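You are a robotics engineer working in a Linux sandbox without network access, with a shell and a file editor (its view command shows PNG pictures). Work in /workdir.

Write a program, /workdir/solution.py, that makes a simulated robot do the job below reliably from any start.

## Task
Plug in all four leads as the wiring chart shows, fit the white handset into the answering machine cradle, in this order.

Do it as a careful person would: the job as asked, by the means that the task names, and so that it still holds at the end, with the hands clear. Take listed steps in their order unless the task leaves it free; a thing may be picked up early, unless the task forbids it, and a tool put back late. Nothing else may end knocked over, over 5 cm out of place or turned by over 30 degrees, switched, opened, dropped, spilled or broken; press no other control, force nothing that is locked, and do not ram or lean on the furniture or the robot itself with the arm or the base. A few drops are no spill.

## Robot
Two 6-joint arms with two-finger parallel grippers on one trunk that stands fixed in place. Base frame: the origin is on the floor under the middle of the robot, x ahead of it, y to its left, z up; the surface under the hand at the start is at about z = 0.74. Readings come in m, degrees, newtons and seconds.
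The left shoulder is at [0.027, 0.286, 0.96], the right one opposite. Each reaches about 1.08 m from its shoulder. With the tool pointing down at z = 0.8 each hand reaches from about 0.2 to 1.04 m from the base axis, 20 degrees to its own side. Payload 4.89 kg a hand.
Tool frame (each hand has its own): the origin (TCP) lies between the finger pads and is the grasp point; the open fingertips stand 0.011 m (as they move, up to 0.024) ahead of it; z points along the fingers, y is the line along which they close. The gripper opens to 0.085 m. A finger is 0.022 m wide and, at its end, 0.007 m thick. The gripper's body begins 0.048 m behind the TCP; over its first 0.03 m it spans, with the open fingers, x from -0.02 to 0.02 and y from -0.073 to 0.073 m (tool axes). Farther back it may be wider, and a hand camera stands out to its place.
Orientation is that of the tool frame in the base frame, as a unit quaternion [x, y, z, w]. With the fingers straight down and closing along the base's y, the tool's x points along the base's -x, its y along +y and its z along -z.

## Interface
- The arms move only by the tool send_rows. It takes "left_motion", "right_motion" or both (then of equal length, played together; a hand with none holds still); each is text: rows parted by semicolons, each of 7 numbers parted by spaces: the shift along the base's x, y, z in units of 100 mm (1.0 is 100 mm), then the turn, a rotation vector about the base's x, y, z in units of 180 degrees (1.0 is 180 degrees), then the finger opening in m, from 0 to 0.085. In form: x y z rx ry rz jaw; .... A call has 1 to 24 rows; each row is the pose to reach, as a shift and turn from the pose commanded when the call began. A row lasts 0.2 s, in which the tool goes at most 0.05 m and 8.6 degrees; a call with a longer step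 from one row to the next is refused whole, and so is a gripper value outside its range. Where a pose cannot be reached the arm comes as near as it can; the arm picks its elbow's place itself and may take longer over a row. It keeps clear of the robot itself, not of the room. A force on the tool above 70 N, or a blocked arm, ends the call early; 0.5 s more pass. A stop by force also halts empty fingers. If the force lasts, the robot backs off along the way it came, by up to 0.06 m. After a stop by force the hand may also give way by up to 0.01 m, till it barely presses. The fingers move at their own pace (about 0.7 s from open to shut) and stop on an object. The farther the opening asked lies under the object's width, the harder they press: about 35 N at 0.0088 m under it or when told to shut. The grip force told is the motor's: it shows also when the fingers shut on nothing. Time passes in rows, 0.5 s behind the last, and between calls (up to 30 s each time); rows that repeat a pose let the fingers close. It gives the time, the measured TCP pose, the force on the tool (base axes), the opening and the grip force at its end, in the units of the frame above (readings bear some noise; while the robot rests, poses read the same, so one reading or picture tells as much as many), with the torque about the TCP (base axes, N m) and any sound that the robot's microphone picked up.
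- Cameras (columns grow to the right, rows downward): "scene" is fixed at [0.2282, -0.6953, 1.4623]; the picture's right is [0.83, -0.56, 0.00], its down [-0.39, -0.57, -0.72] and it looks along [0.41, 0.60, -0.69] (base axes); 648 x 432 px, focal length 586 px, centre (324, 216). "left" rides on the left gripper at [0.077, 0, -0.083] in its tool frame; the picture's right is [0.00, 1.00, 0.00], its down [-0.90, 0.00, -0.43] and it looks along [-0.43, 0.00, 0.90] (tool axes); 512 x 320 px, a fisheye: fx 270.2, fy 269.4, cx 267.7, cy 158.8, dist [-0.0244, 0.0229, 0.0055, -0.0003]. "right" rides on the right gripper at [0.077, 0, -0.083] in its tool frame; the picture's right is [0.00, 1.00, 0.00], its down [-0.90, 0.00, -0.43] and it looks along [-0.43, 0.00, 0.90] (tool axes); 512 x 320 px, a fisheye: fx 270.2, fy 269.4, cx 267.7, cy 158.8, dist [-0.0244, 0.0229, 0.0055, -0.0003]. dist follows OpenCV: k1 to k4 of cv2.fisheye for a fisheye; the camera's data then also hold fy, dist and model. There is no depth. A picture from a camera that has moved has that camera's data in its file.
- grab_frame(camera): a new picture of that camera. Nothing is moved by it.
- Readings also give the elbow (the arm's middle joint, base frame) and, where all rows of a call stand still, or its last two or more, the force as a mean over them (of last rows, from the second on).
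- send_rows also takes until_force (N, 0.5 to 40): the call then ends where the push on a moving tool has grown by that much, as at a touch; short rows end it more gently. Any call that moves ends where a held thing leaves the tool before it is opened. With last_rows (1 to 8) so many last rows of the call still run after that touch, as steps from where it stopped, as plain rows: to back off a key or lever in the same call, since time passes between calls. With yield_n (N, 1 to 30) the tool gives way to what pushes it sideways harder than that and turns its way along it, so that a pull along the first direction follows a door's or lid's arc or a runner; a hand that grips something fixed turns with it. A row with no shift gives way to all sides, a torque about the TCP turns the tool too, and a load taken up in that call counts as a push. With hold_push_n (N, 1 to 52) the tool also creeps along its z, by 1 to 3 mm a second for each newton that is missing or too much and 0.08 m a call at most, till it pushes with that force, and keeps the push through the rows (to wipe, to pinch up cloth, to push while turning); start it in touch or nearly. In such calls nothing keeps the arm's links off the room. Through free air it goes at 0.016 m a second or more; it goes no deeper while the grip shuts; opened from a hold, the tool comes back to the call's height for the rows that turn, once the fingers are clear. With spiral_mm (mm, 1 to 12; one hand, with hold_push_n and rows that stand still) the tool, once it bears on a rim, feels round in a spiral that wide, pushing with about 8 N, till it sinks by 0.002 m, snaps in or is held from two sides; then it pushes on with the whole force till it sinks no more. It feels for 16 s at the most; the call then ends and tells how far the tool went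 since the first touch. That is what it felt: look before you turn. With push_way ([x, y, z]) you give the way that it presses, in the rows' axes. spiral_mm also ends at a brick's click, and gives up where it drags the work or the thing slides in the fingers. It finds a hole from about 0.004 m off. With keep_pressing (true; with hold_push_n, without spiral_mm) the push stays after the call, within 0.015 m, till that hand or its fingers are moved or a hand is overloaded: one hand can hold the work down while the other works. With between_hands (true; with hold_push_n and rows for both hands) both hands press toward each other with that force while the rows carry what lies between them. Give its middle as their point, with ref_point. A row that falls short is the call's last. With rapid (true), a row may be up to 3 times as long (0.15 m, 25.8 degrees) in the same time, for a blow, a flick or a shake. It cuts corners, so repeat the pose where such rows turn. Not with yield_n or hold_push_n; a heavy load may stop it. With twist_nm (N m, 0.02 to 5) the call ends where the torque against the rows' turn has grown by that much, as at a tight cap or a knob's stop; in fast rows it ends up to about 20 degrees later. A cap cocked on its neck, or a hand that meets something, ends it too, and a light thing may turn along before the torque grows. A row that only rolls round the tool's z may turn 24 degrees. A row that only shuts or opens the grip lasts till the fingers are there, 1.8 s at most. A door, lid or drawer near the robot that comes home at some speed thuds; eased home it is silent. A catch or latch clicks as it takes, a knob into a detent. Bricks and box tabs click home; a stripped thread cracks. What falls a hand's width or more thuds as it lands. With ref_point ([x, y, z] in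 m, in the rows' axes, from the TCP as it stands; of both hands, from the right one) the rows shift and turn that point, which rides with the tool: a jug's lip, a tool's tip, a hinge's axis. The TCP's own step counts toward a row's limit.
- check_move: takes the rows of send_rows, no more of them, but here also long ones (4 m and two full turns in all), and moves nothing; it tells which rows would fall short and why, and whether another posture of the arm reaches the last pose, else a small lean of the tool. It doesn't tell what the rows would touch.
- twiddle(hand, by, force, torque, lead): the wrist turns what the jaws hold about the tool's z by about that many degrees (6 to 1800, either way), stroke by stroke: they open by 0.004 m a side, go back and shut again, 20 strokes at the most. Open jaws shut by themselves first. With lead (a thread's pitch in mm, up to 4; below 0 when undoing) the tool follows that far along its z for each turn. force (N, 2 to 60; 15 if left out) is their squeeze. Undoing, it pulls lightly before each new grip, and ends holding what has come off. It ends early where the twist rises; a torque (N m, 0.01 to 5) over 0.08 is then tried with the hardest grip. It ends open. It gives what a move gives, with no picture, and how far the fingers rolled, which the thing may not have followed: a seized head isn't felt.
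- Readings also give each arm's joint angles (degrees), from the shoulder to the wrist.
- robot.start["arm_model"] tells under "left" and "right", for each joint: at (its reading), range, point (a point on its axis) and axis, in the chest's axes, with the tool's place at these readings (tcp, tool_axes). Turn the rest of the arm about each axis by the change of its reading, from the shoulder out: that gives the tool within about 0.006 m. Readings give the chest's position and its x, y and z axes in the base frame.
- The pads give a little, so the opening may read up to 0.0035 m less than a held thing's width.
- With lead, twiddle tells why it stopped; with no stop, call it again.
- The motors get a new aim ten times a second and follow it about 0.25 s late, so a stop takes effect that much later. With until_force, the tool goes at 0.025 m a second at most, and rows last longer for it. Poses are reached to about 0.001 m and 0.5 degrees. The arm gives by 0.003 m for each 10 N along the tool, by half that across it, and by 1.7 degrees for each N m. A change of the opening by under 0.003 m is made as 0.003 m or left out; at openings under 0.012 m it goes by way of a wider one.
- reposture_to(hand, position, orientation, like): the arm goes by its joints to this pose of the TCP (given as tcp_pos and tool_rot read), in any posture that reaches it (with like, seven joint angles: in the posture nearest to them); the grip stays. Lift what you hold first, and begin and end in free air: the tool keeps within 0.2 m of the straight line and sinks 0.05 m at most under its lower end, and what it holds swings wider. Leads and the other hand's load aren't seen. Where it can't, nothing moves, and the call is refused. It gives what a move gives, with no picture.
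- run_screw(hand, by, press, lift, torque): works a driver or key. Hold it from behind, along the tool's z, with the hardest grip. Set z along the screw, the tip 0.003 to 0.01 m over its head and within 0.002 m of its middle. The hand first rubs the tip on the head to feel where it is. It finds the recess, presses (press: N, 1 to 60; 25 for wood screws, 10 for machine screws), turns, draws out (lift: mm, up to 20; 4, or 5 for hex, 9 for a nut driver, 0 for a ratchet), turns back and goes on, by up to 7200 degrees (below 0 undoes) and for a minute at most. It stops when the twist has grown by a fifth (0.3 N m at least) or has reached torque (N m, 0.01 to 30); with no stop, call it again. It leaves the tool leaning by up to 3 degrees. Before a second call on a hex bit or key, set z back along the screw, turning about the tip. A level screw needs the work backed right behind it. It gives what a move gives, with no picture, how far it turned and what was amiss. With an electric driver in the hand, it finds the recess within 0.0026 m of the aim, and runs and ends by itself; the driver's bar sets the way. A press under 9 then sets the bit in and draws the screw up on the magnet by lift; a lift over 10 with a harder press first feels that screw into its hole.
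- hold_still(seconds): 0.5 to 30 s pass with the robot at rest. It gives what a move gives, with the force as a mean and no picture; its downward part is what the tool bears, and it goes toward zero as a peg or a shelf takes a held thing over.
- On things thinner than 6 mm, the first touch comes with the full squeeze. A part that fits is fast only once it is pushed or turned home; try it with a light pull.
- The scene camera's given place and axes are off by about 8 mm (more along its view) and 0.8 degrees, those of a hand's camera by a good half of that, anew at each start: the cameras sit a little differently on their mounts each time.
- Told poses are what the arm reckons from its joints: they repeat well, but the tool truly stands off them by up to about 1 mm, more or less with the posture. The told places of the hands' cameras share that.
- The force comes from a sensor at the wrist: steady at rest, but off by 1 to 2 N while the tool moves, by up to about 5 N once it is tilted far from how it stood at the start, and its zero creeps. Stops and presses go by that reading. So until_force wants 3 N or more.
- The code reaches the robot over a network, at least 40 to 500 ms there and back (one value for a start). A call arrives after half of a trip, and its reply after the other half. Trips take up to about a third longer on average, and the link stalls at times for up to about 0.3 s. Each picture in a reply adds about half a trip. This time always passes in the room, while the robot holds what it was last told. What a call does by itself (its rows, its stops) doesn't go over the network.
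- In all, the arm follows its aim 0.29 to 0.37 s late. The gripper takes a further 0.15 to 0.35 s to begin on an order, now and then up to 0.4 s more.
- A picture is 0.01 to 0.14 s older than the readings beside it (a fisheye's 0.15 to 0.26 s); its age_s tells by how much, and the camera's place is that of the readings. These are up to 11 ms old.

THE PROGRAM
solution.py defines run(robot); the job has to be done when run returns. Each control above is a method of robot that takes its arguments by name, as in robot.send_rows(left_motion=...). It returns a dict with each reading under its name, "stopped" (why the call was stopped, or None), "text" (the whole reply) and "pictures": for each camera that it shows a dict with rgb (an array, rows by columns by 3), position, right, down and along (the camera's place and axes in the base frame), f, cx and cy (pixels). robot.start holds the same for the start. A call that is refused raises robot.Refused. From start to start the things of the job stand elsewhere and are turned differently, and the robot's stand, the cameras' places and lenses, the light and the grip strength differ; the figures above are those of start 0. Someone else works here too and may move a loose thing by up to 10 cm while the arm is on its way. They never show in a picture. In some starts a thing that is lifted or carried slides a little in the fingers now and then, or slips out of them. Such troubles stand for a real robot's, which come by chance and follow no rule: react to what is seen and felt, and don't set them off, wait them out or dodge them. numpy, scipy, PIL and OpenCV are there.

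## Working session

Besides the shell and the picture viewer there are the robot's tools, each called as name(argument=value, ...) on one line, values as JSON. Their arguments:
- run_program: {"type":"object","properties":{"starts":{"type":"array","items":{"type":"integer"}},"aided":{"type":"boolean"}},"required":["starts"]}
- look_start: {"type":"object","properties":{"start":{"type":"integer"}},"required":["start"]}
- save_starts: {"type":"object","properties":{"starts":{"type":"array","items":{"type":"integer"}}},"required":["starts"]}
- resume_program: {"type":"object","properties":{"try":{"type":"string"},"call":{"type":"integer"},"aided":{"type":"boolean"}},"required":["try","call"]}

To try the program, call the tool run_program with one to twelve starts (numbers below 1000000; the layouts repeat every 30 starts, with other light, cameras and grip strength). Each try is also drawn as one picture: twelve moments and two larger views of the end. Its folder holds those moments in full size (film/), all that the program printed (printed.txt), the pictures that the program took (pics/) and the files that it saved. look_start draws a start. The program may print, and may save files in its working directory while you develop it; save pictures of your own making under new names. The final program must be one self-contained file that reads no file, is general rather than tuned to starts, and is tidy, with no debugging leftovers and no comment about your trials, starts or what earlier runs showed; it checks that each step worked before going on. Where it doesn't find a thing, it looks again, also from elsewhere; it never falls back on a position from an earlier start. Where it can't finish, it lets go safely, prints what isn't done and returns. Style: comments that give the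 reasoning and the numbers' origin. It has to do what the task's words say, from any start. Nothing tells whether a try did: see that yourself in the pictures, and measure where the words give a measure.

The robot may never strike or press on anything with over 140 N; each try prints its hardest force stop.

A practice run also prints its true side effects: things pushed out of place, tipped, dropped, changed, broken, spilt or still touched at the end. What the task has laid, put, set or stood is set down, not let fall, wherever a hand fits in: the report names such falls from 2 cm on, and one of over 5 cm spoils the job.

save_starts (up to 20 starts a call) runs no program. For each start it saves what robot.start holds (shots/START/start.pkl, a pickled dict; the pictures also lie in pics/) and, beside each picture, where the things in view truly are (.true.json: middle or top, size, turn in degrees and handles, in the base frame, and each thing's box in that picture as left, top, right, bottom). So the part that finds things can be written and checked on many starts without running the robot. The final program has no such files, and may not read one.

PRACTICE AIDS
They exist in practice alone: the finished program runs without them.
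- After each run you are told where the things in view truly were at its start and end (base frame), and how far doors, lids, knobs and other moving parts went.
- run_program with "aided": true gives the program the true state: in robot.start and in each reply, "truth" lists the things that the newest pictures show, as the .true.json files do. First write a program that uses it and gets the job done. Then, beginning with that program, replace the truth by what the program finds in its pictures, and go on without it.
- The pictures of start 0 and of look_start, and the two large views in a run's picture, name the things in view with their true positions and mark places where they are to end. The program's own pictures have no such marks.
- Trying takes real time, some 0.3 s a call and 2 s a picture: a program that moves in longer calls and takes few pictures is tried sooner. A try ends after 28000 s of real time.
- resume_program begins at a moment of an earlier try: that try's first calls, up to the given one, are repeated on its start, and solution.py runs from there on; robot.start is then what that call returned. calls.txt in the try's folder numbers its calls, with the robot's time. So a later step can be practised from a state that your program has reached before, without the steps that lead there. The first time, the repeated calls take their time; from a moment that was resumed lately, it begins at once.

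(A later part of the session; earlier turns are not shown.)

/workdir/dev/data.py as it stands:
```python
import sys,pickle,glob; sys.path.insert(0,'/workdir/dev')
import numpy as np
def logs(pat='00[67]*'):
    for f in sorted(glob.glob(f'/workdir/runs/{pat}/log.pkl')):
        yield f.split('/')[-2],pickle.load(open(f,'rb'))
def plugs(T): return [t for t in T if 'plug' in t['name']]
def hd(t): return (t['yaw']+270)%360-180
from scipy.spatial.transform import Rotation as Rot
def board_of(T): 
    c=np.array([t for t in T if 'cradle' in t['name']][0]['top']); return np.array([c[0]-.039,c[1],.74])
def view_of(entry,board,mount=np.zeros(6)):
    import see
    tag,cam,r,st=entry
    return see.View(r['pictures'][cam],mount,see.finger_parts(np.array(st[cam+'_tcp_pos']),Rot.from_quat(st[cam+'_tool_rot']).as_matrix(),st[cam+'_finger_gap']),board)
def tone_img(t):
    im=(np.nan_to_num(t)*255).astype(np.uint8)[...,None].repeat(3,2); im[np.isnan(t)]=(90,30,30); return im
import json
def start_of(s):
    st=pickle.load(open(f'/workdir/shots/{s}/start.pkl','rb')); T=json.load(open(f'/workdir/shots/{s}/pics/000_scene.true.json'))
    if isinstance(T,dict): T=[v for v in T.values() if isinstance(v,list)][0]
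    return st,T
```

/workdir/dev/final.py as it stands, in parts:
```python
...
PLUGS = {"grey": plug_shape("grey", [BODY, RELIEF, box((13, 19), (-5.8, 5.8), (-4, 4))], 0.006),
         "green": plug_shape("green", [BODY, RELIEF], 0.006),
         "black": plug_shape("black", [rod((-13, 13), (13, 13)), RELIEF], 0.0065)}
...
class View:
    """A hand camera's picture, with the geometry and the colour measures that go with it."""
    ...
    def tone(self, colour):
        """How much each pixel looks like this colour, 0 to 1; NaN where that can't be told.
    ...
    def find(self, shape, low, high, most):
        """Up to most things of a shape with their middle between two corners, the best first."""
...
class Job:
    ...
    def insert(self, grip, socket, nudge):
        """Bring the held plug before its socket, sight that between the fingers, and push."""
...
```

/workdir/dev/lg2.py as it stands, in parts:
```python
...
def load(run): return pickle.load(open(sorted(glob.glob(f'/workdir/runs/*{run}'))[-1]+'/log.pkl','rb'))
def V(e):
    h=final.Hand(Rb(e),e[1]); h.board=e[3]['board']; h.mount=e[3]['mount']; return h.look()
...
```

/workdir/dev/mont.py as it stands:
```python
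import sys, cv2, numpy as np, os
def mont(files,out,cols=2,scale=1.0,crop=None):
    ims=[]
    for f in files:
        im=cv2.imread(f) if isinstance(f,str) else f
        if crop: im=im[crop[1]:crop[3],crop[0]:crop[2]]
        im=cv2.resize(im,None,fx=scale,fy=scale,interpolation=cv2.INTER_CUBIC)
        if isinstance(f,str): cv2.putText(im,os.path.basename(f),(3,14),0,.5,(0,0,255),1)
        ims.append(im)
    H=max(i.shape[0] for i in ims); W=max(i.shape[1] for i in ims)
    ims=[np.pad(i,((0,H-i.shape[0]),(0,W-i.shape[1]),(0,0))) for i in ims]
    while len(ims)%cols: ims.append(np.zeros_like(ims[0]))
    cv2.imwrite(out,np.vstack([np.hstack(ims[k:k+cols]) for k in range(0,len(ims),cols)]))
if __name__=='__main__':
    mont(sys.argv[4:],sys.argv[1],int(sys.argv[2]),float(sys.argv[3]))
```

```bash
cd /workdir; cat dev/tail.py; cat dev/hook_drop.py; cat dev/tfp.py; cat dev/lg2.py; ls runs | tail -30; ls runs | wc -l; du -sh runs; df -h /workdir | tail -1
```

```text
# ---- development only
import sys as _sys, time as _time, pickle as _pickle, traceback as _tb
np.set_printoptions(precision=4, suppress=True, linewidth=220)
_LOG = []; _TXT = []; _J = {}
def _say(*a): _TXT.append(' '.join(str(x) for x in a))
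def _fmt(x):
    if isinstance(x, Thing):
        b = _J['job'].board if _J['job'].board is not None else np.zeros(3)
        n = {id(STANDING): 'stand', id(FLAT): 'flat', id(ON_EDGE): 'edge'}.get(id(x.shape), x.shape.colour)
        return f"{n}({x.centre[0]-b[0]:.4f},{x.centre[1]-b[1]:.4f},{x.yaw:.0f},s{x.score:.2f})"
    if isinstance(x, Grip): return f"Grip(tw{x.twist},h{x.height:.4f},{x.true})"
    if isinstance(x, Lead): return x.sockets[0]
    if isinstance(x, Shape): return x.colour
    if isinstance(x, Hand): return x.side
    if isinstance(x, View): return 'view'
    if isinstance(x, (list, tuple)): return '[' + ','.join(_fmt(y) for y in x) + ']'
    if isinstance(x, np.ndarray): return str(np.round(x, 4).tolist()) if x.size < 10 and x.ndim == 1 else f'pitch{np.degrees(np.arcsin(x[2,0])):.1f}' if x.shape == (3, 3) else 'arr'
    if isinstance(x, float): return f'{x:.4g}'
    return str(x)
def _trace(cls, name, pre=True):
    f = getattr(cls, name)
    def g(self, *a, **k):
        if pre: _say('>>', name, _fmt(a))
        r = f(self, *a, **k); _say('<<', name, _fmt(r)); _J.setdefault('n', {}); _J['n'][name] = _J['n'].get(name, 0) + 1
        return r
    setattr(cls, name, g)
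for _n in 'calibrate empty_sockets make_room_for_green connect loose_plugs grasp_plug lay_plug insert press_home find_handset ready_handset grasp_handset park stand_up lay_over cradle'.split(): _trace(Job, _n)
for _n in 'look_again spot_handset carry_plug next_end free_spot'.split(): _trace(Job, _n, False)
for _n in 'find follow_front shows_display'.split(): _trace(View, _n, False)
_init = Job.__init__
def _init2(self, robot): _J['job'] = self; _init(self, robot)
Job.__init__ = _init2
class _Proxy:
    def __init__(s, r):
        s.r = r; s.start = {k: v for k, v in r.start.items() if k != 'truth'}; s.Refused = r.Refused; s.last = s.start; s.n = 0; s.ev = []
        s.T = r.start.get('truth'); s.dump()
    def dump(s):
        if not s.T: return
        c = [t for t in s.T if 'cradle' in t['name']]
        if c: s.b = np.array(c[0]['top']) - [.039, 0, 0]
        if hasattr(s, 'b'):
            t = '      T ' + ' '.join(f"{t['name'][:3] if 'green' not in t['name'] else 'grn'}({t['centre'][0]-s.b[0]:.3f},{t['centre'][1]-s.b[1]:.3f},{t['centre'][2]:.3f},{(t['yaw']+270)%360-180:.0f},{t['tilt']})" for t in s.T if 'plug' in t['name'] or 'handset' in t['name'])
            old = getattr(s, 'old', '').split(); s.old = t
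            new = [w for w in t.split() if w not in old]
            if new: _say('      T', *new)
    def who(s):
        f = _sys._getframe(2)
        while f and (f.f_code.co_name in ('look', 'go', 'send', 'shift', 'travel', 'sink', 'squeeze', 'press', 'rise', '<genexpr>', 'g')): f = f.f_back
        return f.f_code.co_name
    def send_rows(s, **k):
        r = s.r.send_rows(**k); s.last = r; s.n += 1
        h = 'left' if 'left_motion' in k else 'right'; b = _J['job'].board if _J['job'].board is not None else np.zeros(3)
        extra = [l.replace("the force on the tool changed by as much as was asked", "FORCE").split('; the commanded')[0][:140] for l in r['text'].split('\n') if not l.startswith(('stops so far', 'left_', 'right_', 'chest', 'clock', 'left j', 'right j'))]
        for e in extra:
            if 'FORCE' not in e and 'snap' not in e and 'truth' not in e: s.ev.append(f"{s.n}:{s.who()}:{e[:70]}")
        yaw, roll, pitch = Rotation.from_matrix(Rotation.from_quat(r[h + '_tool_rot']).as_matrix() @ DOWN).as_euler("ZXY", degrees=True)
        _say(f"    c{s.n} t{r['clock']} {h[0]} {s.who()}", np.array(r[h + '_tcp_pos']) - [b[0], b[1], 0], f'{yaw:.0f} {-pitch:.0f}', 'F', r[h + '_ft_force'], 'gap', r[h + '_finger_gap'], extra or '')
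        return {a: v for a, v in r.items() if a != 'truth'}
    def grab_frame(s, camera):
        r = s.r.grab_frame(camera=camera); s.n += 1; h = getattr(_J['job'], camera)
        _say(f'    c{s.n} pic{len(_LOG)} {s.who()}')
        _LOG.append((s.who(), camera, r, {**{k: v for k, v in s.last.items() if k != 'pictures'}, 'mount': h.mount, 'board': h.board}))
        s.T = r.get('truth'); s.dump()
        return {a: v for a, v in r.items() if a != 'truth'}
_run = run
def run(robot):
    t = _time.time(); p = _Proxy(robot)
    try: _run(p)
    except Exception: print(_tb.format_exc()[-900:]); _say(_tb.format_exc())
    finally:
        j = _J['job']
        _say('boards', j.left.board, j.right.board, getattr(p, 'b', None), j.left.mount, j.right.mount)
        _pickle.dump(_LOG[:170], open('log.pkl', 'wb')); open('trace.txt', 'w').write('\n'.join(_TXT) + '\n')
        n = _J.get('n', {})
        print(f"real {_time.time()-t:.0f} cpu {_time.process_time():.0f} sim {p.last['clock']} pics {len(_LOG)}", {k: n.get(k, 0) for k in ('grasp_plug', 'insert', 'lay_plug', 'park', 'cradle')}, p.ev[:6])

_carry = Job.carry_plug
def _drop_carry(self, grip, spots, height):
    if 'rng' not in _J: _J['rng'] = np.random.default_rng(int(abs(self.right.board.sum() * 1e9)) % 2**31); _J['drops'] = 0
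    rng, hand = _J['rng'], self.hand
    if spots and grip.true and _J['drops'] < 4 and rng.random() < 0.3:
        _J['drops'] += 1
        x, y, yaw = spots[0]; now = np.r_[hand.aim[:2] - hand.board[:2], hand.aim[3]]; f = rng.random()
        _carry(self, grip, [now + f * (np.array([x, y, yaw]) - now)], height)
        _say('DROP'); hand.go(jaw=0.03, rest=1); hand.shift([0, 0, 0.02]); hand.go(jaw=0, rest=1)
        return False
    return _carry(self, grip, spots, height)
Job.carry_plug = _drop_carry
import sys; sys.path.insert(0,'/workdir/dev')
from lg2 import *; from final import *; from data import plugs
import collections
S=collections.defaultdict(list); ims=[]
for d in sorted(glob.glob('/workdir/runs/'+sys.argv[1]+'*')):
    if not glob.glob(d+'/log.pkl'): continue
    L=load(d.split('/')[-1]); n=0
    for i,e in enumerate(L):
        if e[0]!='loose_plugs': continue
        n+=1
        if n>11: break
        v=V(e); y=v.place[1]-v.board[1]
        for col in PLUGS:
            P=[t for t in plugs(e[2]['truth']) if col in t['name'] and t['centre'][2]<.775 and abs(t['centre'][1]-v.place[1])<.24]
            if not P and col!='black': continue
            tone=v.tone(col); F=v.find(PLUGS[col],v.board+[-.3,y-.25,0],v.board+[-.022,y+.25,0],6)
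            for f in F:
                if f.score<.5: continue
                allp=[t for t in plugs(e[2]['truth']) if col in t['name']]
                ok=any(np.linalg.norm(f.centre[:2]-t['centre'][:2])<.012 and abs(wrap(f.yaw-hd(t)))<25 for t in allp)
                S[col,ok].append((round(float(f.score),2),round(float(v.trail(tone,f.centre,f.yaw)),2),d[-2:],i))
            for t in P:
                sc=max([f.score for f in F if np.linalg.norm(f.centre[:2]-t['centre'][:2])<.012],default=0)
                if sc<.72:
                    u=v.pixel(np.array(t['centre'])); im=cv2.getRectSubPix(v.rgb[:,:,::-1].copy(),(80,80),tuple(u)); im=cv2.resize(im,None,fx=2.2,fy=2.2); cv2.putText(im,f'{d[-2:]} {i} {sc:.2f}',(3,14),0,.5,(0,0,255),1); ims.append(im)
for k in sorted(S):
    a=S[k]; print(k,len(a),sorted(a,key=lambda r:r[1])[:6] if k[1] else sorted(a)[::-1][:22])
mont(ims[:40],'/workdir/view/a.png',8,1)
import sys,pickle,glob; sys.path.insert(0,'/workdir/dev')
import numpy as np, cv2
from mont import mont
import final
from data import tone_img, hd, board_of
class Rb:
    def __init__(s,e): s.start=e[3]; s.e=e
    def grab_frame(s,camera): return s.e[2]
def load(run): return pickle.load(open(sorted(glob.glob(f'/workdir/runs/*{run}'))[-1]+'/log.pkl','rb'))
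def V(e):
    h=final.Hand(Rb(e),e[1]); h.board=e[3]['board']; h.mount=e[3]['mount']; return h.look()
def show(run,idx,cols=3,scale=.9,tone=None,out='/workdir/view/a.png'):
    L=load(run); ims=[]
    for i in idx:
        e=L[i]; im=e[2]['pictures'][e[1]]['rgb'][:,:,::-1].copy(); cv2.putText(im,f'{i} {e[1]} {e[0]}',(3,14),0,.5,(0,0,255),1); ims.append(im)
        if tone: ims.append(tone_img(V(e).tone(tone)))
    mont(ims,out,cols,scale)
if __name__=='__main__':
    a=sys.argv; tone=a[3] if len(a)>3 else None
    show(a[1],[int(x) for x in a[2].split(',')],4 if tone else 3,.7 if tone else .9,tone)
013_start84
013_start85
013_start86
013_start87
013_start88
013_start89
013_start90
013_start92
013_start93
013_start94
013_start96
014_start88
015_start118
015_start148
015_start178
015_start208
015_start238
015_start88
016_start120
016_start122
016_start124
016_start125
016_start127
016_start130
016_start132
016_start135
016_start137
016_start140
016_start143
016_start146
74
2.4G	runs
/dev/vda        252G  3.9G   78G   5% /
```

```bash
cd /workdir; sed -n 1,140p runs/016_start122/trace.txt | grep -v calibrate | cut -c1-210 | head -120; ls -la runs/*/log.pkl | wc -l; cat dev/data.py | head -60
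```

```text
      T T gre(-0.164,0.411,0.746,0,90) gre(-0.164,0.339,0.746,0,90) grn(-0.151,0.065,0.746,24,90) grn(-0.149,-0.016,0.746,21,90) bla(-0.080,0.276,0.746,-32,90) bla(-0.117,0.215,0.746,-32,90) bla(-0.076,-0.050,0
    c1 t2.6 r retire [ 0.3298 -0.4795  1.0998] -0 0 F [0.0, 0.2, -0.3] gap 0.0851 
    c2 t5.1 l find_board [0.6198 0.2004 1.0799] -0 30 F [0.4, 0.0, -0.1] gap 0.0851 
    c3 pic0 find_board
<< find [blue(0.6617,0.1413,-0,s0.91)]
    c18 t29.1 l retire [-0.29    0.5303  1.0999] 0 0 F [0.4, 0.2, -0.5] gap 0.0 
>> ready_handset []
>> find_handset []
    c33 t53.5 r spot_handset [-0.1651 -0.3291  0.9995] 0 0 F [-0.3, 0.5, 0.2] gap 0.0847 
    c34 pic15 spot_handset
<< find [stand(-0.0940,-0.3364,-1,s0.83)]
<< find [flat(-0.0236,-0.3462,-8,s0.45)]
<< find [edge(-0.0314,-0.3783,-52,s0.12)]
<< spot_handset stand(-0.0940,-0.3364,-1,s0.83)
    c35 t56.4 r spot_handset [-0.0389 -0.3362  0.9993] 0 0 F [-0.4, 0.3, 0.1] gap 0.0847 
    c36 pic16 spot_handset
<< find [stand(-0.0938,-0.3357,-1,s0.98)]
<< find [flat(-0.0786,-0.3081,-85,s0.31),flat(-0.0924,-0.3662,-86,s0.24)]
<< find [edge(-0.0893,-0.3651,77,s0.27),edge(-0.0954,-0.3074,-72,s0.26)]
<< spot_handset stand(-0.0938,-0.3357,-1,s0.98)
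<< find_handset stand(-0.0938,-0.3357,-1,s0.98)
    c37 t59.3 r ready_handset [-0.1187 -0.3351  0.93  ] -1 25 F [-0.2, 0.5, -0.4] gap 0.0847 
    c38 pic17 ready_handset
<< shows_display False
<< shows_display False
>> park [stand(-0.0938,-0.3357,179,s0.98)]
>> grasp_handset [stand(-0.0938,-0.3357,179,s0.98),[0.5252,-0.3852,0.87,88.64,0,0],0.028]
    c39 t63.7 r grasp_handset [-0.0928 -0.281   0.9403] 89 -0 F [0.1, 0.2, -0.1] gap 0.0847 
    c40 pic18 grasp_handset
    c41 t66.1 r grasp_handset [-0.0934 -0.336   0.9305] 89 -0 F [-0.3, 1.0, 0.0] gap 0.0539 
    c42 t69.3 r grasp_handset [-0.0934 -0.3357  0.8699] 89 -0 F [-0.4, 0.3, -0.1] gap 0.0539 
    c43 t71.2 r grasp_handset [-0.0934 -0.3357  0.8699] 89 -0 F [-0.5, 0.3, 0.2] gap 0.0279 
<< grasp_handset True
    c44 t76.9 r move_handset [-0.118  -0.4498  0.8898] -75 -0 F [-0.3, 0.6, -1.6] gap 0.0279 
    c45 t78.2 r move_handset [-0.1197 -0.4601  0.8896] -90 -0 F [0.4, 0.2, -1.7] gap 0.0279 
    c46 t80.3 r set_down [-0.1197 -0.4601  0.8697] -90 -0 F [-0.1, 0.6, -1.8] gap 0.0279 ['stopped in row 7 (right hand): FORCE']
    c47 t82.6 r set_down [-0.1197 -0.4601  0.8697] -90 -0 F [0.0, 0.5, 0.2] gap 0.0847 
<< park None
>> find_handset []
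    c48 t86.7 r spot_handset [-0.0655 -0.4597  0.9996] -0 0 F [-0.2, 0.0, -0.3] gap 0.0847 
    c49 pic19 spot_handset
      T whi(-0.121,-0.460,0.814,0,0)
<< find [stand(-0.1186,-0.4599,0,s0.99)]
<< find [flat(-0.0998,-0.4354,-89,s0.29),flat(-0.1159,-0.4924,-84,s0.23)]
<< find [edge(-0.1036,-0.4827,102,s0.23),edge(-0.1102,-0.4245,-64,s0.15)]
<< spot_handset stand(-0.1186,-0.4599,0,s0.99)
    c50 t89.1 r spot_handset [-0.064  -0.4594  1.0007] -0 0 F [-0.5, 0.2, -0.5] gap 0.0847 
    c51 pic20 spot_handset
<< find [stand(-0.1187,-0.4596,0,s0.99)]
<< find [flat(-0.1017,-0.4894,-92,s0.30),flat(-0.1019,-0.4344,-87,s0.29)]
<< find [edge(-0.1122,-0.4844,-94,s0.17),edge(-0.1118,-0.4242,-64,s0.15)]
<< spot_handset stand(-0.1187,-0.4596,0,s0.99)
<< find_handset stand(-0.1187,-0.4596,0,s0.99)
    c52 t92.2 r ready_handset [-0.1434 -0.4594  0.9302] 0 25 F [-0.5, 0.4, -0.1] gap 0.0847 
    c53 pic21 ready_handset
<< shows_display False
<< shows_display True
<< ready_handset stand(-0.1187,-0.4596,0,s0.99)
>> connect [LINE]
>> loose_plugs [LINE,2]
    c54 t94.6 r retire [-0.2893 -0.4303  1.1005] 0 0 F [-0.2, 0.7, 0.2] gap 0.0847 
    c55 t98.2 l loose_plugs [-0.1499  0.3597  1.0001] 0 -0 F [-0.4, -0.1, 0.1] gap 0.0851 
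    c56 pic22 loose_plugs
<< find [grey(-0.1637,0.4100,1,s0.94),grey(-0.1629,0.3373,0,s0.93)]
<< loose_plugs [grey(-0.1637,0.4100,1,s0.94),grey(-0.1629,0.3373,0,s0.93)]
<< next_end [grey(-0.1629,0.3373,0,s0.93),DSL,[]]
>> grasp_plug [grey(-0.1629,0.3373,0,s0.93),[0.619, 0.2155, 0.7873]]
    c57 t101.5 l grasp_plug [-0.1329  0.3377  0.9307] 0 10 F [-0.1, 0.3, -0.2] gap 0.024 
    c58 pic23 look_again
<< find [grey(-0.1631,0.3376,1,s0.90)]
<< look_again grey(-0.1631,0.3376,1,s0.90)
    c59 t103.7 l grasp_plug [-0.1875  0.337   0.829 ] 1 15 F [0.2, -0.6, 0.4] gap 0.024 
    c60 pic24 look_again
<< find [grey(-0.1634,0.3376,0,s0.87)]
<< look_again grey(-0.1634,0.3376,0,s0.87)
    c61 t105.2 l grasp_plug [-0.1874  0.337   0.8292] 1 15 F [0.1, -0.6, 0.2] gap 0.024 
    c62 t108.7 l grasp_plug [-0.1707  0.3377  0.7693] 1 15 F [-1.0, 0.1, 1.3] gap 0.0244 
    c63 t110.0 l grasp_plug [-0.1709  0.3376  0.7691] 1 15 F [0.4, -0.6, 1.4] gap 0.0244 ['stopped in row 2 (left hand): FORCE']
    c64 t111.0 l grasp_plug [-0.171   0.3375  0.7703] 1 15 F [0.1, -0.6, -0.2] gap 0.024 
    c65 t112.7 l grasp_plug [-0.171   0.3375  0.7704] 1 15 F [0.2, -0.2, 0.1] gap 0.0152 
<< grasp_plug Grip(tw0,h0.0244,False)
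<< free_spot [-0.094,0.33,0]
>> lay_plug [Grip(tw0,h0.0244,False),[-0.094,0.33,0]]
    c66 t117.7 l carry_plug [-0.0932  0.3289  0.7944] -0 15 F [-0.1, -0.3, 0.3] gap 0.0147 
<< carry_plug True
    c67 t120.3 l lay_plug [-0.0932  0.3288  0.77  ] -0 15 F [0.3, -0.5, 0.3] gap 0.0147 ['stopped in row 9 (left hand): FORCE']
    c68 t121.3 l lay_plug [-0.0931  0.3288  0.7711] -0 15 F [0.3, 0.4, -0.1] gap 0.0147 
    c69 t123.0 l withdraw [-0.093   0.3288  0.7712] -0 15 F [0.2, 0.2, -0.7] gap 0.0275 
    c70 t130.3 l withdraw [-0.093   0.3288  0.9303] -0 15 F [0.4, -0.3, 0.2] gap 0.0275 
<< lay_plug True
>> loose_plugs [LINE,2]
    c71 t133.3 l loose_plugs [-0.1501  0.3598  0.9997] -0 -0 F [0.5, -0.3, -0.1] gap 0.0851 
    c72 pic25 loose_plugs
      T gre(-0.160,0.413,0.746,17,90) gre(-0.087,0.330,0.747,6,88)
<< find [grey(-0.1604,0.4113,18,s0.95),grey(-0.0874,0.3280,6,s0.94)]
<< loose_plugs [grey(-0.1604,0.4113,18,s0.95),grey(-0.0874,0.3280,6,s0.94)]
<< next_end [grey(-0.0874,0.3280,6,s0.94),DSL,[]]
>> grasp_plug [grey(-0.0874,0.3280,6,s0.94),[0.619, 0.2155, 0.7873]]
    c73 t136.8 l grasp_plug [-0.0576  0.3312  0.93  ] 6 10 F [-0.7, -0.5, 0.1] gap 0.024 
    c74 pic26 look_again
<< find [grey(-0.0870,0.3283,6,s0.92)]
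<< look_again grey(-0.0870,0.3283,6,s0.92)
    c75 t139.0 l grasp_plug [-0.1104  0.3256  0.8286] 7 15 F [0.2, -0.1, -0.4] gap 0.024 
    c76 pic27 look_again
<< find [grey(-0.0870,0.3284,6,s0.91)]
<< look_again grey(-0.0870,0.3284,6,s0.91)
    c77 t140.6 l grasp_plug [-0.1102  0.3256  0.8288] 7 15 F [-0.1, -0.1, -0.2] gap 0.024 
    c78 t144.0 l grasp_plug [-0.0946  0.3277  0.7691] 7 15 F [0.3, -0.4, 0.2] gap 0.024 
55
import sys,pickle,glob; sys.path.insert(0,'/workdir/dev')
import numpy as np
def logs(pat='00[67]*'):
    for f in sorted(glob.glob(f'/workdir/runs/{pat}/log.pkl')):
        yield f.split('/')[-2],pickle.load(open(f,'rb'))
def plugs(T): return [t for t in T if 'plug' in t['name']]
def hd(t): return (t['yaw']+270)%360-180
from scipy.spatial.transform import Rotation as Rot
def board_of(T): 
    c=np.array([t for t in T if 'cradle' in t['name']][0]['top']); return np.array([c[0]-.039,c[1],.74])
def view_of(entry,board,mount=np.zeros(6)):
    import see
    tag,cam,r,st=entry
    return see.View(r['pictures'][cam],mount,see.finger_parts(np.array(st[cam+'_tcp_pos']),Rot.from_quat(st[cam+'_tool_rot']).as_matrix(),st[cam+'_finger_gap']),board)
def tone_img(t):
    im=(np.nan_to_num(t)*255).astype(np.uint8)[...,None].repeat(3,2); im[np.isnan(t)]=(90,30,30); return im
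import json
def start_of(s):
    st=pickle.load(open(f'/workdir/shots/{s}/start.pkl','rb')); T=json.load(open(f'/workdir/shots/{s}/pics/000_scene.true.json'))
    if isinstance(T,dict): T=[v for v in T.values() if isinstance(v,list)][0]
    return st,T
```

```bash
cd /workdir; for d in runs/01[2356]*; do echo -n "$(basename $d): "; grep -o 'Grip(tw[-0-9]*,h[0-9.]*,[TF]' $d/trace.txt | awk -F'[h,]' '{printf "%s%s ", substr($3,4,3), ($4=="T"?"":"!")}' | tr ' ' '\n' | uniq | tr '\n' ' ' | cut -c1-100; grep '^boards' $d/trace.txt | cut -c7-60; done; sed -n 140,175p runs/016_start122/trace.txt | cut -c1-180
```

```text
012_start71: 210 207 209 211 
 [0.7685 0.0825 0.7407] [0.7599 0.0907 0.7403] [0.761 
012_start72: 213 212 207 210 208 207 211 207 208 
 [ 0.6546 -0.0147  0.7406] [ 0.6547 -0.0157  0.7404] [
012_start73: 212 210 208 210 211 201 206 203 
 [ 0.762  -0.0507  0.7412] [ 0.7613 -0.0511  0.7402] [
012_start74: 212 213 209 213 214 204 202 207 211 
 [0.7604 0.0207 0.74  ] [0.7597 0.0201 0.7398] [0.761 
012_start75: 208 210 204 210 203 204 205 
 [0.7597 0.0907 0.74  ] [0.7596 0.0903 0.7395] [0.761 
012_start76: 208 212 204 208 203 
 [ 0.8317 -0.0508  0.7409] [ 0.8314 -0.0512  0.74  ] [
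012_start77: 210 204 210 212 211 209 211 204 
 [ 0.7601 -0.0506  0.7407] [ 0.7602 -0.0499  0.7408] [
012_start78: 209 210 201 210 209 204 213 204 
 [ 0.7592 -0.122   0.7398] [ 0.7595 -0.1213  0.7404] [
012_start80: 211 212 206 212 199 200 199 208 
 [ 0.76   -0.0509  0.7405] [ 0.7593 -0.0513  0.7387] [
012_start81: 208 207 204 208 209 202 203 202 
 [ 0.8664 -0.0149  0.7401] [ 0.8667 -0.0146  0.7395] [
012_start82: 208 210 203 210 211 201 204 205 204 
 [0.6892 0.0202 0.74  ] [0.6898 0.0201 0.7399] [0.691 
012_start83: 206 202 198 202 200 201 199 197 
 [ 0.6899 -0.0502  0.7394] [ 0.6885 -0.051   0.7389] [
013_start101: 204 199 205 197 208 202 198 
 [0.7601 0.0911 0.7394] [0.7618 0.0916 0.7405] [0.761 
013_start84: 207 211 210 207 209 206 207 202 
 [ 0.9011 -0.0506  0.7396] [ 0.9009 -0.0506  0.7398] [
013_start85: 213 209 205 211 210 204 201 200 206 
 [0.7607 0.0205 0.7404] [0.7605 0.0202 0.7398] [0.761 
013_start86: 216 210 209 211 200 206 200 209 
 [ 0.6887 -0.0506  0.7399] [ 0.6883 -0.0509  0.7393] [
013_start87: 204 197 218 215 210 208 210 
 [ 0.7954 -0.1573  0.739 ] [ 0.7957 -0.1562  0.7399] [
013_start88: 219 220 214 226 206 233! 210 204! 351! 
 [0.7963 0.0543 0.7411] [0.7957 0.0551 0.7399] [0.797 
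013_start89: 213 211 206 208 213 205 207 
 [ 0.7957 -0.1567  0.7409] [ 0.7965 -0.1567  0.74  ] [
013_start90: 221 214 208 212 207 203 202 200 205 
 [ 0.7953 -0.0859  0.7398] [ 0.7951 -0.0856  0.7395] [
013_start92: 244! 213 210 207 213 204 203 207 
 [ 0.6192 -0.0501  0.7402] [ 0.6194 -0.0502  0.7403] [
013_start93: 210 209 204 206 209 210 211 204 203 
 [0.7263 0.0559 0.7403] [0.7263 0.0561 0.741 ] [0.726 
013_start94: 209 208 206 212 207 208 204 206 
 [0.7252 0.0557 0.7404] [0.7249 0.0548 0.7401] [0.726 
013_start96: 208 207 203 209 211 205 206 204 
 [ 0.7238 -0.087   0.7397] [ 0.725  -0.0854  0.7395] [
015_start118: 212 208 215 214 213 212 213 207 208 
 [0.7948 0.0557 0.7404] [0.7954 0.0553 0.7406] [0.797 
015_start148: 212 214 207 212 214 211 207 208 
 [0.7956 0.0553 0.7405] [0.7973 0.0561 0.7408] [0.797 
015_start178: 205 209 200 213 214 206 207 200 209 
 [0.7948 0.0557 0.7397] [0.7971 0.0554 0.7402] [0.797 
015_start208: 209 217 204 209 207 209 202 207 
 [0.7954 0.0553 0.7405] [0.7959 0.0553 0.7411] [0.797 
015_start238: 208 209 202 209 210 213 215 202 
 [0.7952 0.0564 0.7399] [0.7968 0.0558 0.741 ] [0.797 
015_start88: 218 212 219 220 206 205 213 
 [0.796  0.0541 0.7412] [0.796  0.0549 0.74  ] [0.797 
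016_start120: 214 212 207 209 217 208 210 209 210 209 212 207 
 [ 0.7953 -0.0862  0.7406] [ 0.7943 -0.0861  0.7395] [
016_start122: 244! 214 210 236! 208! 429! 547! 394! 210 207 206 208 202! 209 200 198 200! 199 203! 201 401! 399! 2
 [ 0.6197 -0.0509  0.7401] [ 0.619  -0.0495  0.7393] [
016_start124: 206 208 203 205 207 204 208 204 208 204 207 203 
 [0.7251 0.056  0.7404] [0.725  0.0558 0.7401] [0.726 
016_start125: 219 220 214 210 219 222 215 210 208 206 210 215 
 [0.6901 0.0207 0.7403] [0.6901 0.0214 0.7403] [0.691 
016_start127: 207 206 210 205 207 212 213 218 201 
 [ 0.8307 -0.0502  0.7396] [ 0.8314 -0.0502  0.7405] [
016_start130: 211 212 214 212 219 205 206 208 207 205 208 207 
 [0.7594 0.0203 0.7399] [0.7594 0.02   0.7396] [0.761 
016_start132: 208 205 210 209 204 203 205 238! 202 205 
 [ 0.6528 -0.0157  0.7398] [ 0.6537 -0.0145  0.7398] [
016_start135: 210 212 208 205 213 212 198 200 201 206 199 207 
 [0.7595 0.0906 0.74  ] [0.7589 0.0908 0.7388] [0.761 
016_start137: 211 212 210 212 216 207 203 208 207 210 207 
 [ 0.76   -0.0505  0.7405] [ 0.7593 -0.0504  0.7401] [
016_start140: 209 214 207 209 208 199 198 208 209 
 [ 0.7593 -0.0503  0.74  ] [ 0.7589 -0.0516  0.7388] [
016_start143: 209 212 204 207 213 203! 207 204 205 204 203 210 203 
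 [ 0.6888 -0.0509  0.7399] [ 0.689  -0.0505  0.7399] [
016_start146: 211 210 205 211 210 206 205 204 206 203 205 
 [ 0.689  -0.0506  0.7402] [ 0.6896 -0.0501  0.74  ] [
    c78 t144.0 l grasp_plug [-0.0946  0.3277  0.7691] 7 15 F [0.3, -0.4, 0.2] gap 0.024 
    c79 t145.4 l grasp_plug [-0.0945  0.3275  0.7658] 7 15 F [0.2, -0.3, 0.4] gap 0.024 ['stopped in row 2 (left hand): FORCE']
    c80 t146.5 l grasp_plug [-0.0947  0.3276  0.7674] 7 15 F [0.4, -0.2, 0.6] gap 0.024 
    c81 t148.2 l grasp_plug [-0.0947  0.3276  0.7674] 7 15 F [0.2, -0.1, 0.5] gap 0.0152 
<< grasp_plug Grip(tw0,h0.0214,True)
    c82 t150.3 l carry_plug [-0.0949  0.3276  0.8005] 7 15 F [-0.3, -0.5, -0.8] gap 0.0152 
<< carry_plug True
    c83 t155.4 l carry_plug [-0.0578  0.2635  0.8294] -0 15 F [-0.1, -0.4, -0.3] gap 0.0152 
<< carry_plug True
>> insert [Grip(tw0,h0.0214,True),DSL,0]
    c84 t156.8 l insert [-0.0511  0.2639  0.809 ] -0 15 F [-0.1, -0.5, 0.0] gap 0.0152 
    c85 pic28 insert
      T gre(-0.149,0.420,0.746,52,90) gre(-0.044,0.265,0.788,0,89)
    c86 t158.2 l insert [-0.0371  0.2635  0.8093] -0 15 F [0.1, -0.5, -0.3] gap 0.0147 
    c87 t160.1 l push [-0.0254  0.2637  0.8093] -0 15 F [2.3, -0.4, -0.6] gap 0.0147 ['stopped in row 6 (left hand): FORCE']
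    c88 t162.1 l push [-0.0201  0.2638  0.8092] -0 14 F [-1.7, -2.5, -0.3] gap 0.0147 ['heard: snap', 'stopped in row 6 (left hand): FORCE']
    c89 t163.5 l push [-0.0203  0.2638  0.809 ] -0 15 F [-0.5, -1.2, -0.9] gap 0.0147 ['stopped in row 4 (left hand): FORCE']
    c90 t165.2 l push [-0.0196  0.2646  0.81  ] -0 15 F [0.1, -0.6, -0.1] gap 0.0275 
    c91 t168.1 l push [-0.0317  0.2644  0.8598] -0 15 F [0.0, -0.2, -1.0] gap 0.0275 
<< insert True
>> loose_plugs [LINE,1]
    c92 t170.6 l loose_plugs [-0.15    0.3601  1.0008] -0 0 F [0.2, -0.2, -0.5] gap 0.0847 
    c93 pic29 loose_plugs
      T gre(-0.145,0.419,0.746,62,90) gre(-0.013,0.265,0.788,0,89)
<< find [grey(-0.1451,0.4156,62,s0.93),grey(-0.1935,0.3152,73,s0.29),grey(-0.1509,0.2359,3,s0.28),grey(-0.1751,0.2379,168,s0.27)]
<< loose_plugs [grey(-0.1451,0.4156,62,s0.93)]
<< next_end [grey(-0.1451,0.4156,62,s0.93),LINE,[]]
>> grasp_plug [grey(-0.1451,0.4156,62,s0.93),[0.619, 0.3405, 0.7873]]
    c94 t175.4 l grasp_plug [-0.1301  0.442   0.9303] 62 10 F [-0.5, -0.4, 0.1] gap 0.024 
    c95 pic30 look_again
<< find [grey(-0.1444,0.4176,-118,s0.91)]
<< look_again grey(-0.1444,0.4176,-118,s0.91)
    c96 t181.6 l grasp_plug [-0.133   0.4388  0.8334] -111 15 F [0.2, 0.6, 0.3] gap 0.024 
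    c97 t182.8 l grasp_plug [-0.1328  0.4385  0.8288] -118 15 F [0.3, -0.2, 0.1] gap 0.024 
    c98 pic31 look_again
<< find [grey(-0.1443,0.4188,62,s0.90)]
```

```bash
cd /workdir; python dev/lg2.py 016_start122 29,30,31,26 grey
```

```text
(no output)
```

View /workdir/view/a.png

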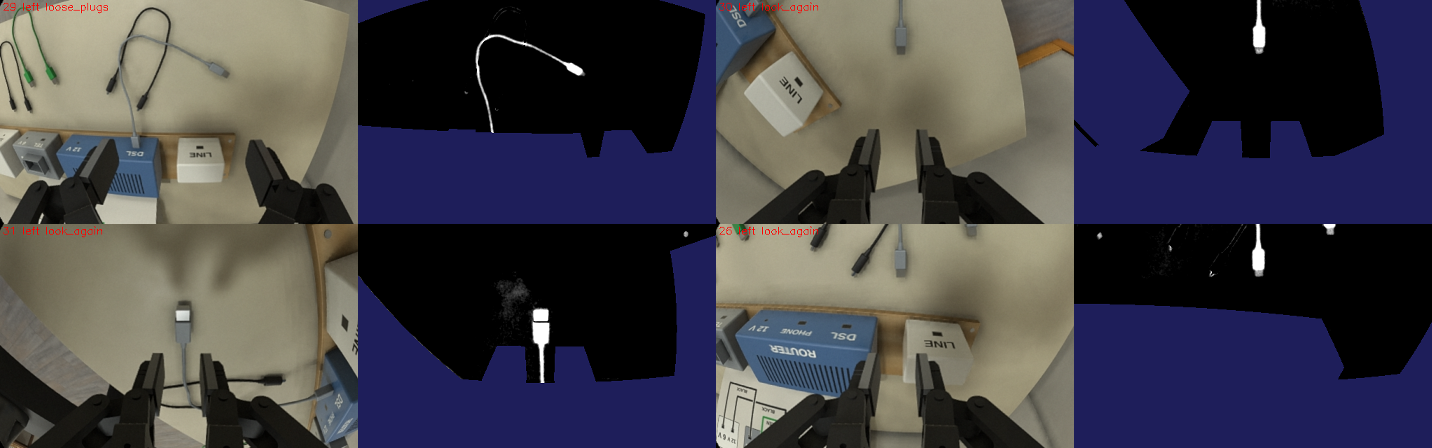

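```bash
cd /workdir; cat > dev/t1.py <<'E'
import sys; sys.path.insert(0,'/workdir/dev')
from lg2 import *; from final import *; from data import plugs
L=load('016_start122'); e=L[30]; v=V(e); tone=v.tone('grey')
tr=View.trail
def t2(s,tone,spot,yaw):
    r=tr(s,tone,spot,yaw); print('trail',spot-s.board,yaw,r); return r
View.trail=t2
ft=View.fit
def f2(s,tone,th):
    r=ft(s,tone,th); print('fit',th.centre-s.board,th.yaw,'->',r.centre-s.board,r.yaw,r.score); return r
View.fit=f2
c=v.board+[-.1451,.4156,.006]
print([(f.yaw,f.score) for f in v.find(PLUGS['grey'],c-.03,c+.03,2)])
print([(t['centre']-v.board,hd(t)) for t in plugs(e[2]['truth']) if 'grey' in t['name']])
E
python dev/t1.py
```

```text
trail [-0.1451     0.4176     0.0059292] 240 0.17794643
trail [-0.1451     0.4176     0.0059292] 60 0.92727274
fit [-0.1451     0.4176     0.0059292] 60 -> [-0.14490269  0.41913827  0.0059292 ] 62.18324212061469 0.90275097
trail [-0.1551     0.4016     0.0059292] 60 0.4909091
trail [-0.1551     0.4016     0.0059292] -120 0.7354092
fit [-0.1551     0.4016     0.0059292] -120 -> [-0.14499351  0.4190343   0.0059292 ] -118.37541733036403 0.90577626
[(np.float64(-118.37541733036403), np.float32(0.90577626))]
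[(array([-0.1446949,  0.4198566,  0.0059292]), 62.0), (array([-0.0126949,  0.2658566,  0.0479292]), 0.0)]
```

```bash
cd /workdir; grep -n -i -E 'force on|blocked|N\b' runs/016_start122/trace.txt | cut -c1-250 | head; grep -n -B14 -A6 -m1 -E 'above 70|over 70|overload|blocked|too high|exceed' runs/016_start122/trace.txt | cut -c1-220; grep -n 'grasp_plug \[\|look_again grey\|look_again None\|<< grasp_plug' runs/016_start122/trace.txt | cut -c1-120 | sed -n 8,44p
```

```text
1:      T T gre(-0.164,0.411,0.746,0,90) gre(-0.164,0.339,0.746,0,90) grn(-0.151,0.065,0.746,24,90) grn(-0.149,-0.016,0.746,21,90) bla(-0.080,0.276,0.746,-32,90) bla(-0.117,0.215,0.746,-32,90) bla(-0.076,-0.050,0.746,7,90) bla(-0.080,-0.121,0.746,0,9
68:    c46 t80.3 r set_down [-0.1197 -0.4601  0.8697] -90 -0 F [-0.1, 0.6, -1.8] gap 0.0279 ['stopped in row 7 (right hand): FORCE']
69:    c47 t82.6 r set_down [-0.1197 -0.4601  0.8697] -90 -0 F [0.0, 0.5, 0.2] gap 0.0847 
101:    c58 pic23 look_again
103:<< look_again grey(-0.1631,0.3376,1,s0.90)
105:    c60 pic24 look_again
107:<< look_again grey(-0.1634,0.3376,0,s0.87)
110:    c63 t110.0 l grasp_plug [-0.1709  0.3376  0.7691] 1 15 F [0.4, -0.6, 1.4] gap 0.0244 ['stopped in row 2 (left hand): FORCE']
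118:    c67 t120.3 l lay_plug [-0.0932  0.3288  0.77  ] -0 15 F [0.3, -0.5, 0.3] gap 0.0147 ['stopped in row 9 (left hand): FORCE']
132:    c74 pic26 look_again
110:    c63 t110.0 l grasp_plug [-0.1709  0.3376  0.7691] 1 15 F [0.4, -0.6, 1.4] gap 0.0244 ['stopped in row 2 (left ha
111:    c64 t111.0 l grasp_plug [-0.171   0.3375  0.7703] 1 15 F [0.1, -0.6, -0.2] gap 0.024 
112:    c65 t112.7 l grasp_plug [-0.171   0.3375  0.7704] 1 15 F [0.2, -0.2, 0.1] gap 0.0152 
113:<< grasp_plug Grip(tw0,h0.0244,False)
130:>> grasp_plug [grey(-0.0874,0.3280,6,s0.94),[0.619, 0.2155, 0.7873]]
131:    c73 t136.8 l grasp_plug [-0.0576  0.3312  0.93  ] 6 10 F [-0.7, -0.5, 0.1] gap 0.024 
134:<< look_again grey(-0.0870,0.3283,6,s0.92)
135:    c75 t139.0 l grasp_plug [-0.1104  0.3256  0.8286] 7 15 F [0.2, -0.1, -0.4] gap 0.024 
138:<< look_again grey(-0.0870,0.3284,6,s0.91)
139:    c77 t140.6 l grasp_plug [-0.1102  0.3256  0.8288] 7 15 F [-0.1, -0.1, -0.2] gap 0.024 
140:    c78 t144.0 l grasp_plug [-0.0946  0.3277  0.7691] 7 15 F [0.3, -0.4, 0.2] gap 0.024 
141:    c79 t145.4 l grasp_plug [-0.0945  0.3275  0.7658] 7 15 F [0.2, -0.3, 0.4] gap 0.024 ['stopped in row 2 (left han
142:    c80 t146.5 l grasp_plug [-0.0947  0.3276  0.7674] 7 15 F [0.4, -0.2, 0.6] gap 0.024 
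143:    c81 t148.2 l grasp_plug [-0.0947  0.3276  0.7674] 7 15 F [0.2, -0.1, 0.5] gap 0.0152 
144:<< grasp_plug Grip(tw0,h0.0214,True)
167:>> grasp_plug [grey(-0.1451,0.4156,62,s0.93),[0.619, 0.3405, 0.7873]]
168:    c94 t175.4 l grasp_plug [-0.1301  0.442   0.9303] 62 10 F [-0.5, -0.4, 0.1] gap 0.024 
171:<< look_again grey(-0.1444,0.4176,-118,s0.91)
172:    c96 t181.6 l grasp_plug [-0.133   0.4388  0.8334] -111 15 F [0.2, 0.6, 0.3] gap 0.024 
173:    c97 t182.8 l grasp_plug [-0.1328  0.4385  0.8288] -118 15 F [0.3, -0.2, 0.1] gap 0.024 
176:<< look_again grey(-0.1443,0.4188,62,s0.90)
177:    c99 t184.4 l grasp_plug [-0.1335  0.4391  0.8288] -118 15 F [0.6, -0.5, -0.1] gap 0.024 
178:    c100 t187.9 l grasp_plug [-0.1411  0.4248  0.7687] -118 15 F [0.2, 0.7, 0.3] gap 0.024 
179:    c101 t189.2 l grasp_plug [-0.1406  0.4249  0.7657] -118 15 F [0.1, 0.4, 0.6] gap 0.024 ['stopped in row 2 (left 
180:    c102 t190.3 l grasp_plug [-0.1407  0.4248  0.7669] -118 15 F [0.7, 0.2, 0.3] gap 0.024 
181:    c103 t192.0 l grasp_plug [-0.1406  0.4248  0.767 ] -118 15 F [0.1, 0.3, 0.1] gap 0.0147 
182:<< grasp_plug Grip(tw0,h0.0210,True)
213:>> grasp_plug [grey(-0.0548,0.3702,-161,s0.77),[0.619, 0.3405, 0.7873]]
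214:    c120 t231.8 l grasp_plug [-0.0268  0.3801  0.9295] 19 10 F [-0.1, -0.5, 0.5] gap 0.0244 
217:<< look_again grey(-0.0492,0.3715,6,s0.61)
218:    c122 t233.9 l grasp_plug [-0.073   0.3693  0.8287] 6 15 F [0.1, 0.0, 0.7] gap 0.0244 
221:<< look_again None
222:    c124 t235.5 l grasp_plug [-0.0729  0.3693  0.8288] 6 15 F [0.8, -0.1, 0.8] gap 0.0244 
223:    c125 t239.0 l grasp_plug [-0.0565  0.3708  0.7687] 6 15 F [-0.1, -0.4, 0.4] gap 0.0244 
224:    c126 t240.2 l grasp_plug [-0.0565  0.3707  0.7683] 6 15 F [0.0, -0.8, 1.7] gap 0.0244 ['stopped in row 2 (left h
225:    c127 t241.3 l grasp_plug [-0.0564  0.371   0.7692] 6 15 F [-0.1, -0.6, 0.9] gap 0.0244 
226:    c128 t243.0 l grasp_plug [-0.0563  0.3711  0.7696] 6 15 F [0.9, -0.2, 1.5] gap 0.0152 
```

```bash
cd /workdir; grep -n 'stopped' runs/016_start122/trace.txt | grep -v FORCE | cut -c1-260 | head -5; n=$(grep -n 'stopped' runs/016_start122/trace.txt | grep -v FORCE | head -1 | cut -d: -f1); sed -n "$((n-9)),$((n+3))p" runs/016_start122/trace.txt | cut -c1-170; sed -n 183,220p runs/016_start122/trace.txt | cut -c1-150
```

```text
349:    c191 t365.6 l grasp_plug [-0.0161  0.2613  0.8515] -0 14 F [0.0, -0.4, 0.7] gap 0.0235 ['stopped in row 4 (left hand): the force on the tool passed its limit at 102 N (the readings are from after the stop)']
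    c188 pic53 loose_plugs
<< find [grey(-0.0804,0.3517,11,s0.85),grey(-0.0049,0.2367,-3,s0.75),grey(-0.0618,0.2409,-7,s0.30),grey(-0.1564,0.3298,-159,s0.27)]
<< loose_plugs [grey(-0.0049,0.2367,-3,s0.75)]
<< next_end [grey(-0.0049,0.2367,-3,s0.75),LINE,[]]
>> grasp_plug [grey(-0.0049,0.2367,-3,s0.75),[0.619, 0.3405, 0.7873]]
    c189 t363.6 l grasp_plug [0.0252 0.2364 0.93  ] -0 10 F [-0.3, -0.3, 0.6] gap 0.0235 
    c190 pic54 look_again
<< find [grey(-0.0048,0.2686,1,s0.92)]
<< look_again grey(-0.0048,0.2686,1,s0.92)
    c191 t365.6 l grasp_plug [-0.0161  0.2613  0.8515] -0 14 F [0.0, -0.4, 0.7] gap 0.0235 ['stopped in row 4 (left hand): the force on the tool passed its limit at 102 N
    c192 pic55 look_again
<< find [grey(-0.0235,0.2622,-2,s0.42)]
<< look_again None
    c104 t194.2 l carry_plug [-0.1414  0.4246  0.8008] -118 15 F [0.3, 0.2, -0.9] gap 0.0147 
<< carry_plug True
    c105 t199.9 l carry_plug [-0.0571  0.3885  0.8298] -0 15 F [-0.2, -0.6, -0.3] gap 0.0152 
<< carry_plug True
>> insert [Grip(tw0,h0.0210,True),LINE,0]
    c106 t201.4 l insert [-0.0513  0.3885  0.8093] -0 15 F [-1.2, -0.3, 0.3] gap 0.0152 
    c107 pic32 insert
      T gre(-0.046,0.389,0.789,179,90) gre(-0.013,0.265,0.788,0,90)
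    c108 t202.8 l insert [-0.0381  0.39    0.8096] 0 15 F [-4.8, 3.8, 0.6] gap 0.0152 
    c109 t204.9 l push [-0.0245  0.39    0.8088] -0 14 F [-6.3, 1.1, 0.0] gap 0.0152 ['stopped in row 7 (left hand): FORCE']
    c110 t206.7 l push [-0.0217  0.3894  0.8085] 0 14 F [-7.0, 1.5, 0.4] gap 0.0152 ['stopped in row 6 (left hand): FORCE']
    c111 t208.6 l push [-0.0194  0.3893  0.8084] -0 13 F [-5.3, 0.0, 2.6] gap 0.0147 ['stopped in row 6 (left hand): FORCE']
    c112 t210.3 l push [-0.0534  0.3889  0.8075] 0 13 F [0.3, -0.2, -0.2] gap 0.0147 
<< insert False
<< free_spot [-0.06,0.382,0]
>> lay_plug [Grip(tw0,h0.0210,True),[-0.06,0.382,0]]
    c113 t211.8 l carry_plug [-0.0582  0.3812  0.8074] 0 15 F [-0.1, 0.0, -0.2] gap 0.0147 
<< carry_plug True
    c114 t215.1 l lay_plug [-0.0586  0.3812  0.767 ] 0 15 F [-0.2, -0.4, 0.9] gap 0.0147 ['stopped in row 12 (left hand): FORCE']
    c115 t216.2 l lay_plug [-0.0584  0.3811  0.7681] 0 15 F [-0.3, 0.1, 0.3] gap 0.0147 
    c116 t217.8 l withdraw [-0.0584  0.3811  0.7682] 0 15 F [-0.3, 0.0, 0.3] gap 0.0275 
    c117 t225.2 l withdraw [-0.0592  0.3813  0.9302] 0 15 F [0.1, -0.5, 0.2] gap 0.0275 
<< lay_plug True
>> loose_plugs [LINE,1]
    c118 t228.1 l loose_plugs [-0.1501  0.3603  1.0006] 0 0 F [0.3, -0.4, -0.2] gap 0.0851 
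    c119 pic33 loose_plugs
      T gre(-0.056,0.374,0.748,-169,99) gre(-0.013,0.265,0.788,-1,90)
<< find [grey(-0.0548,0.3702,-161,s0.77),grey(-0.0638,0.2580,163,s0.26),grey(-0.0360,0.2525,-10,s0.25),grey(-0.1525,0.2978,-46,s0.21)]
<< loose_plugs [grey(-0.0548,0.3702,-161,s0.77)]
<< next_end [grey(-0.0548,0.3702,-161,s0.77),LINE,[]]
>> grasp_plug [grey(-0.0548,0.3702,-161,s0.77),[0.619, 0.3405, 0.7873]]
    c120 t231.8 l grasp_plug [-0.0268  0.3801  0.9295] 19 10 F [-0.1, -0.5, 0.5] gap 0.0244 
    c121 pic34 look_again
<< find [grey(-0.0492,0.3715,6,s0.61)]
<< look_again grey(-0.0492,0.3715,6,s0.61)
    c122 t233.9 l grasp_plug [-0.073   0.3693  0.8287] 6 15 F [0.1, 0.0, 0.7] gap 0.0244 
    c123 pic35 look_again
<< find [grey(-0.0536,0.3708,-157,s0.54)]
```

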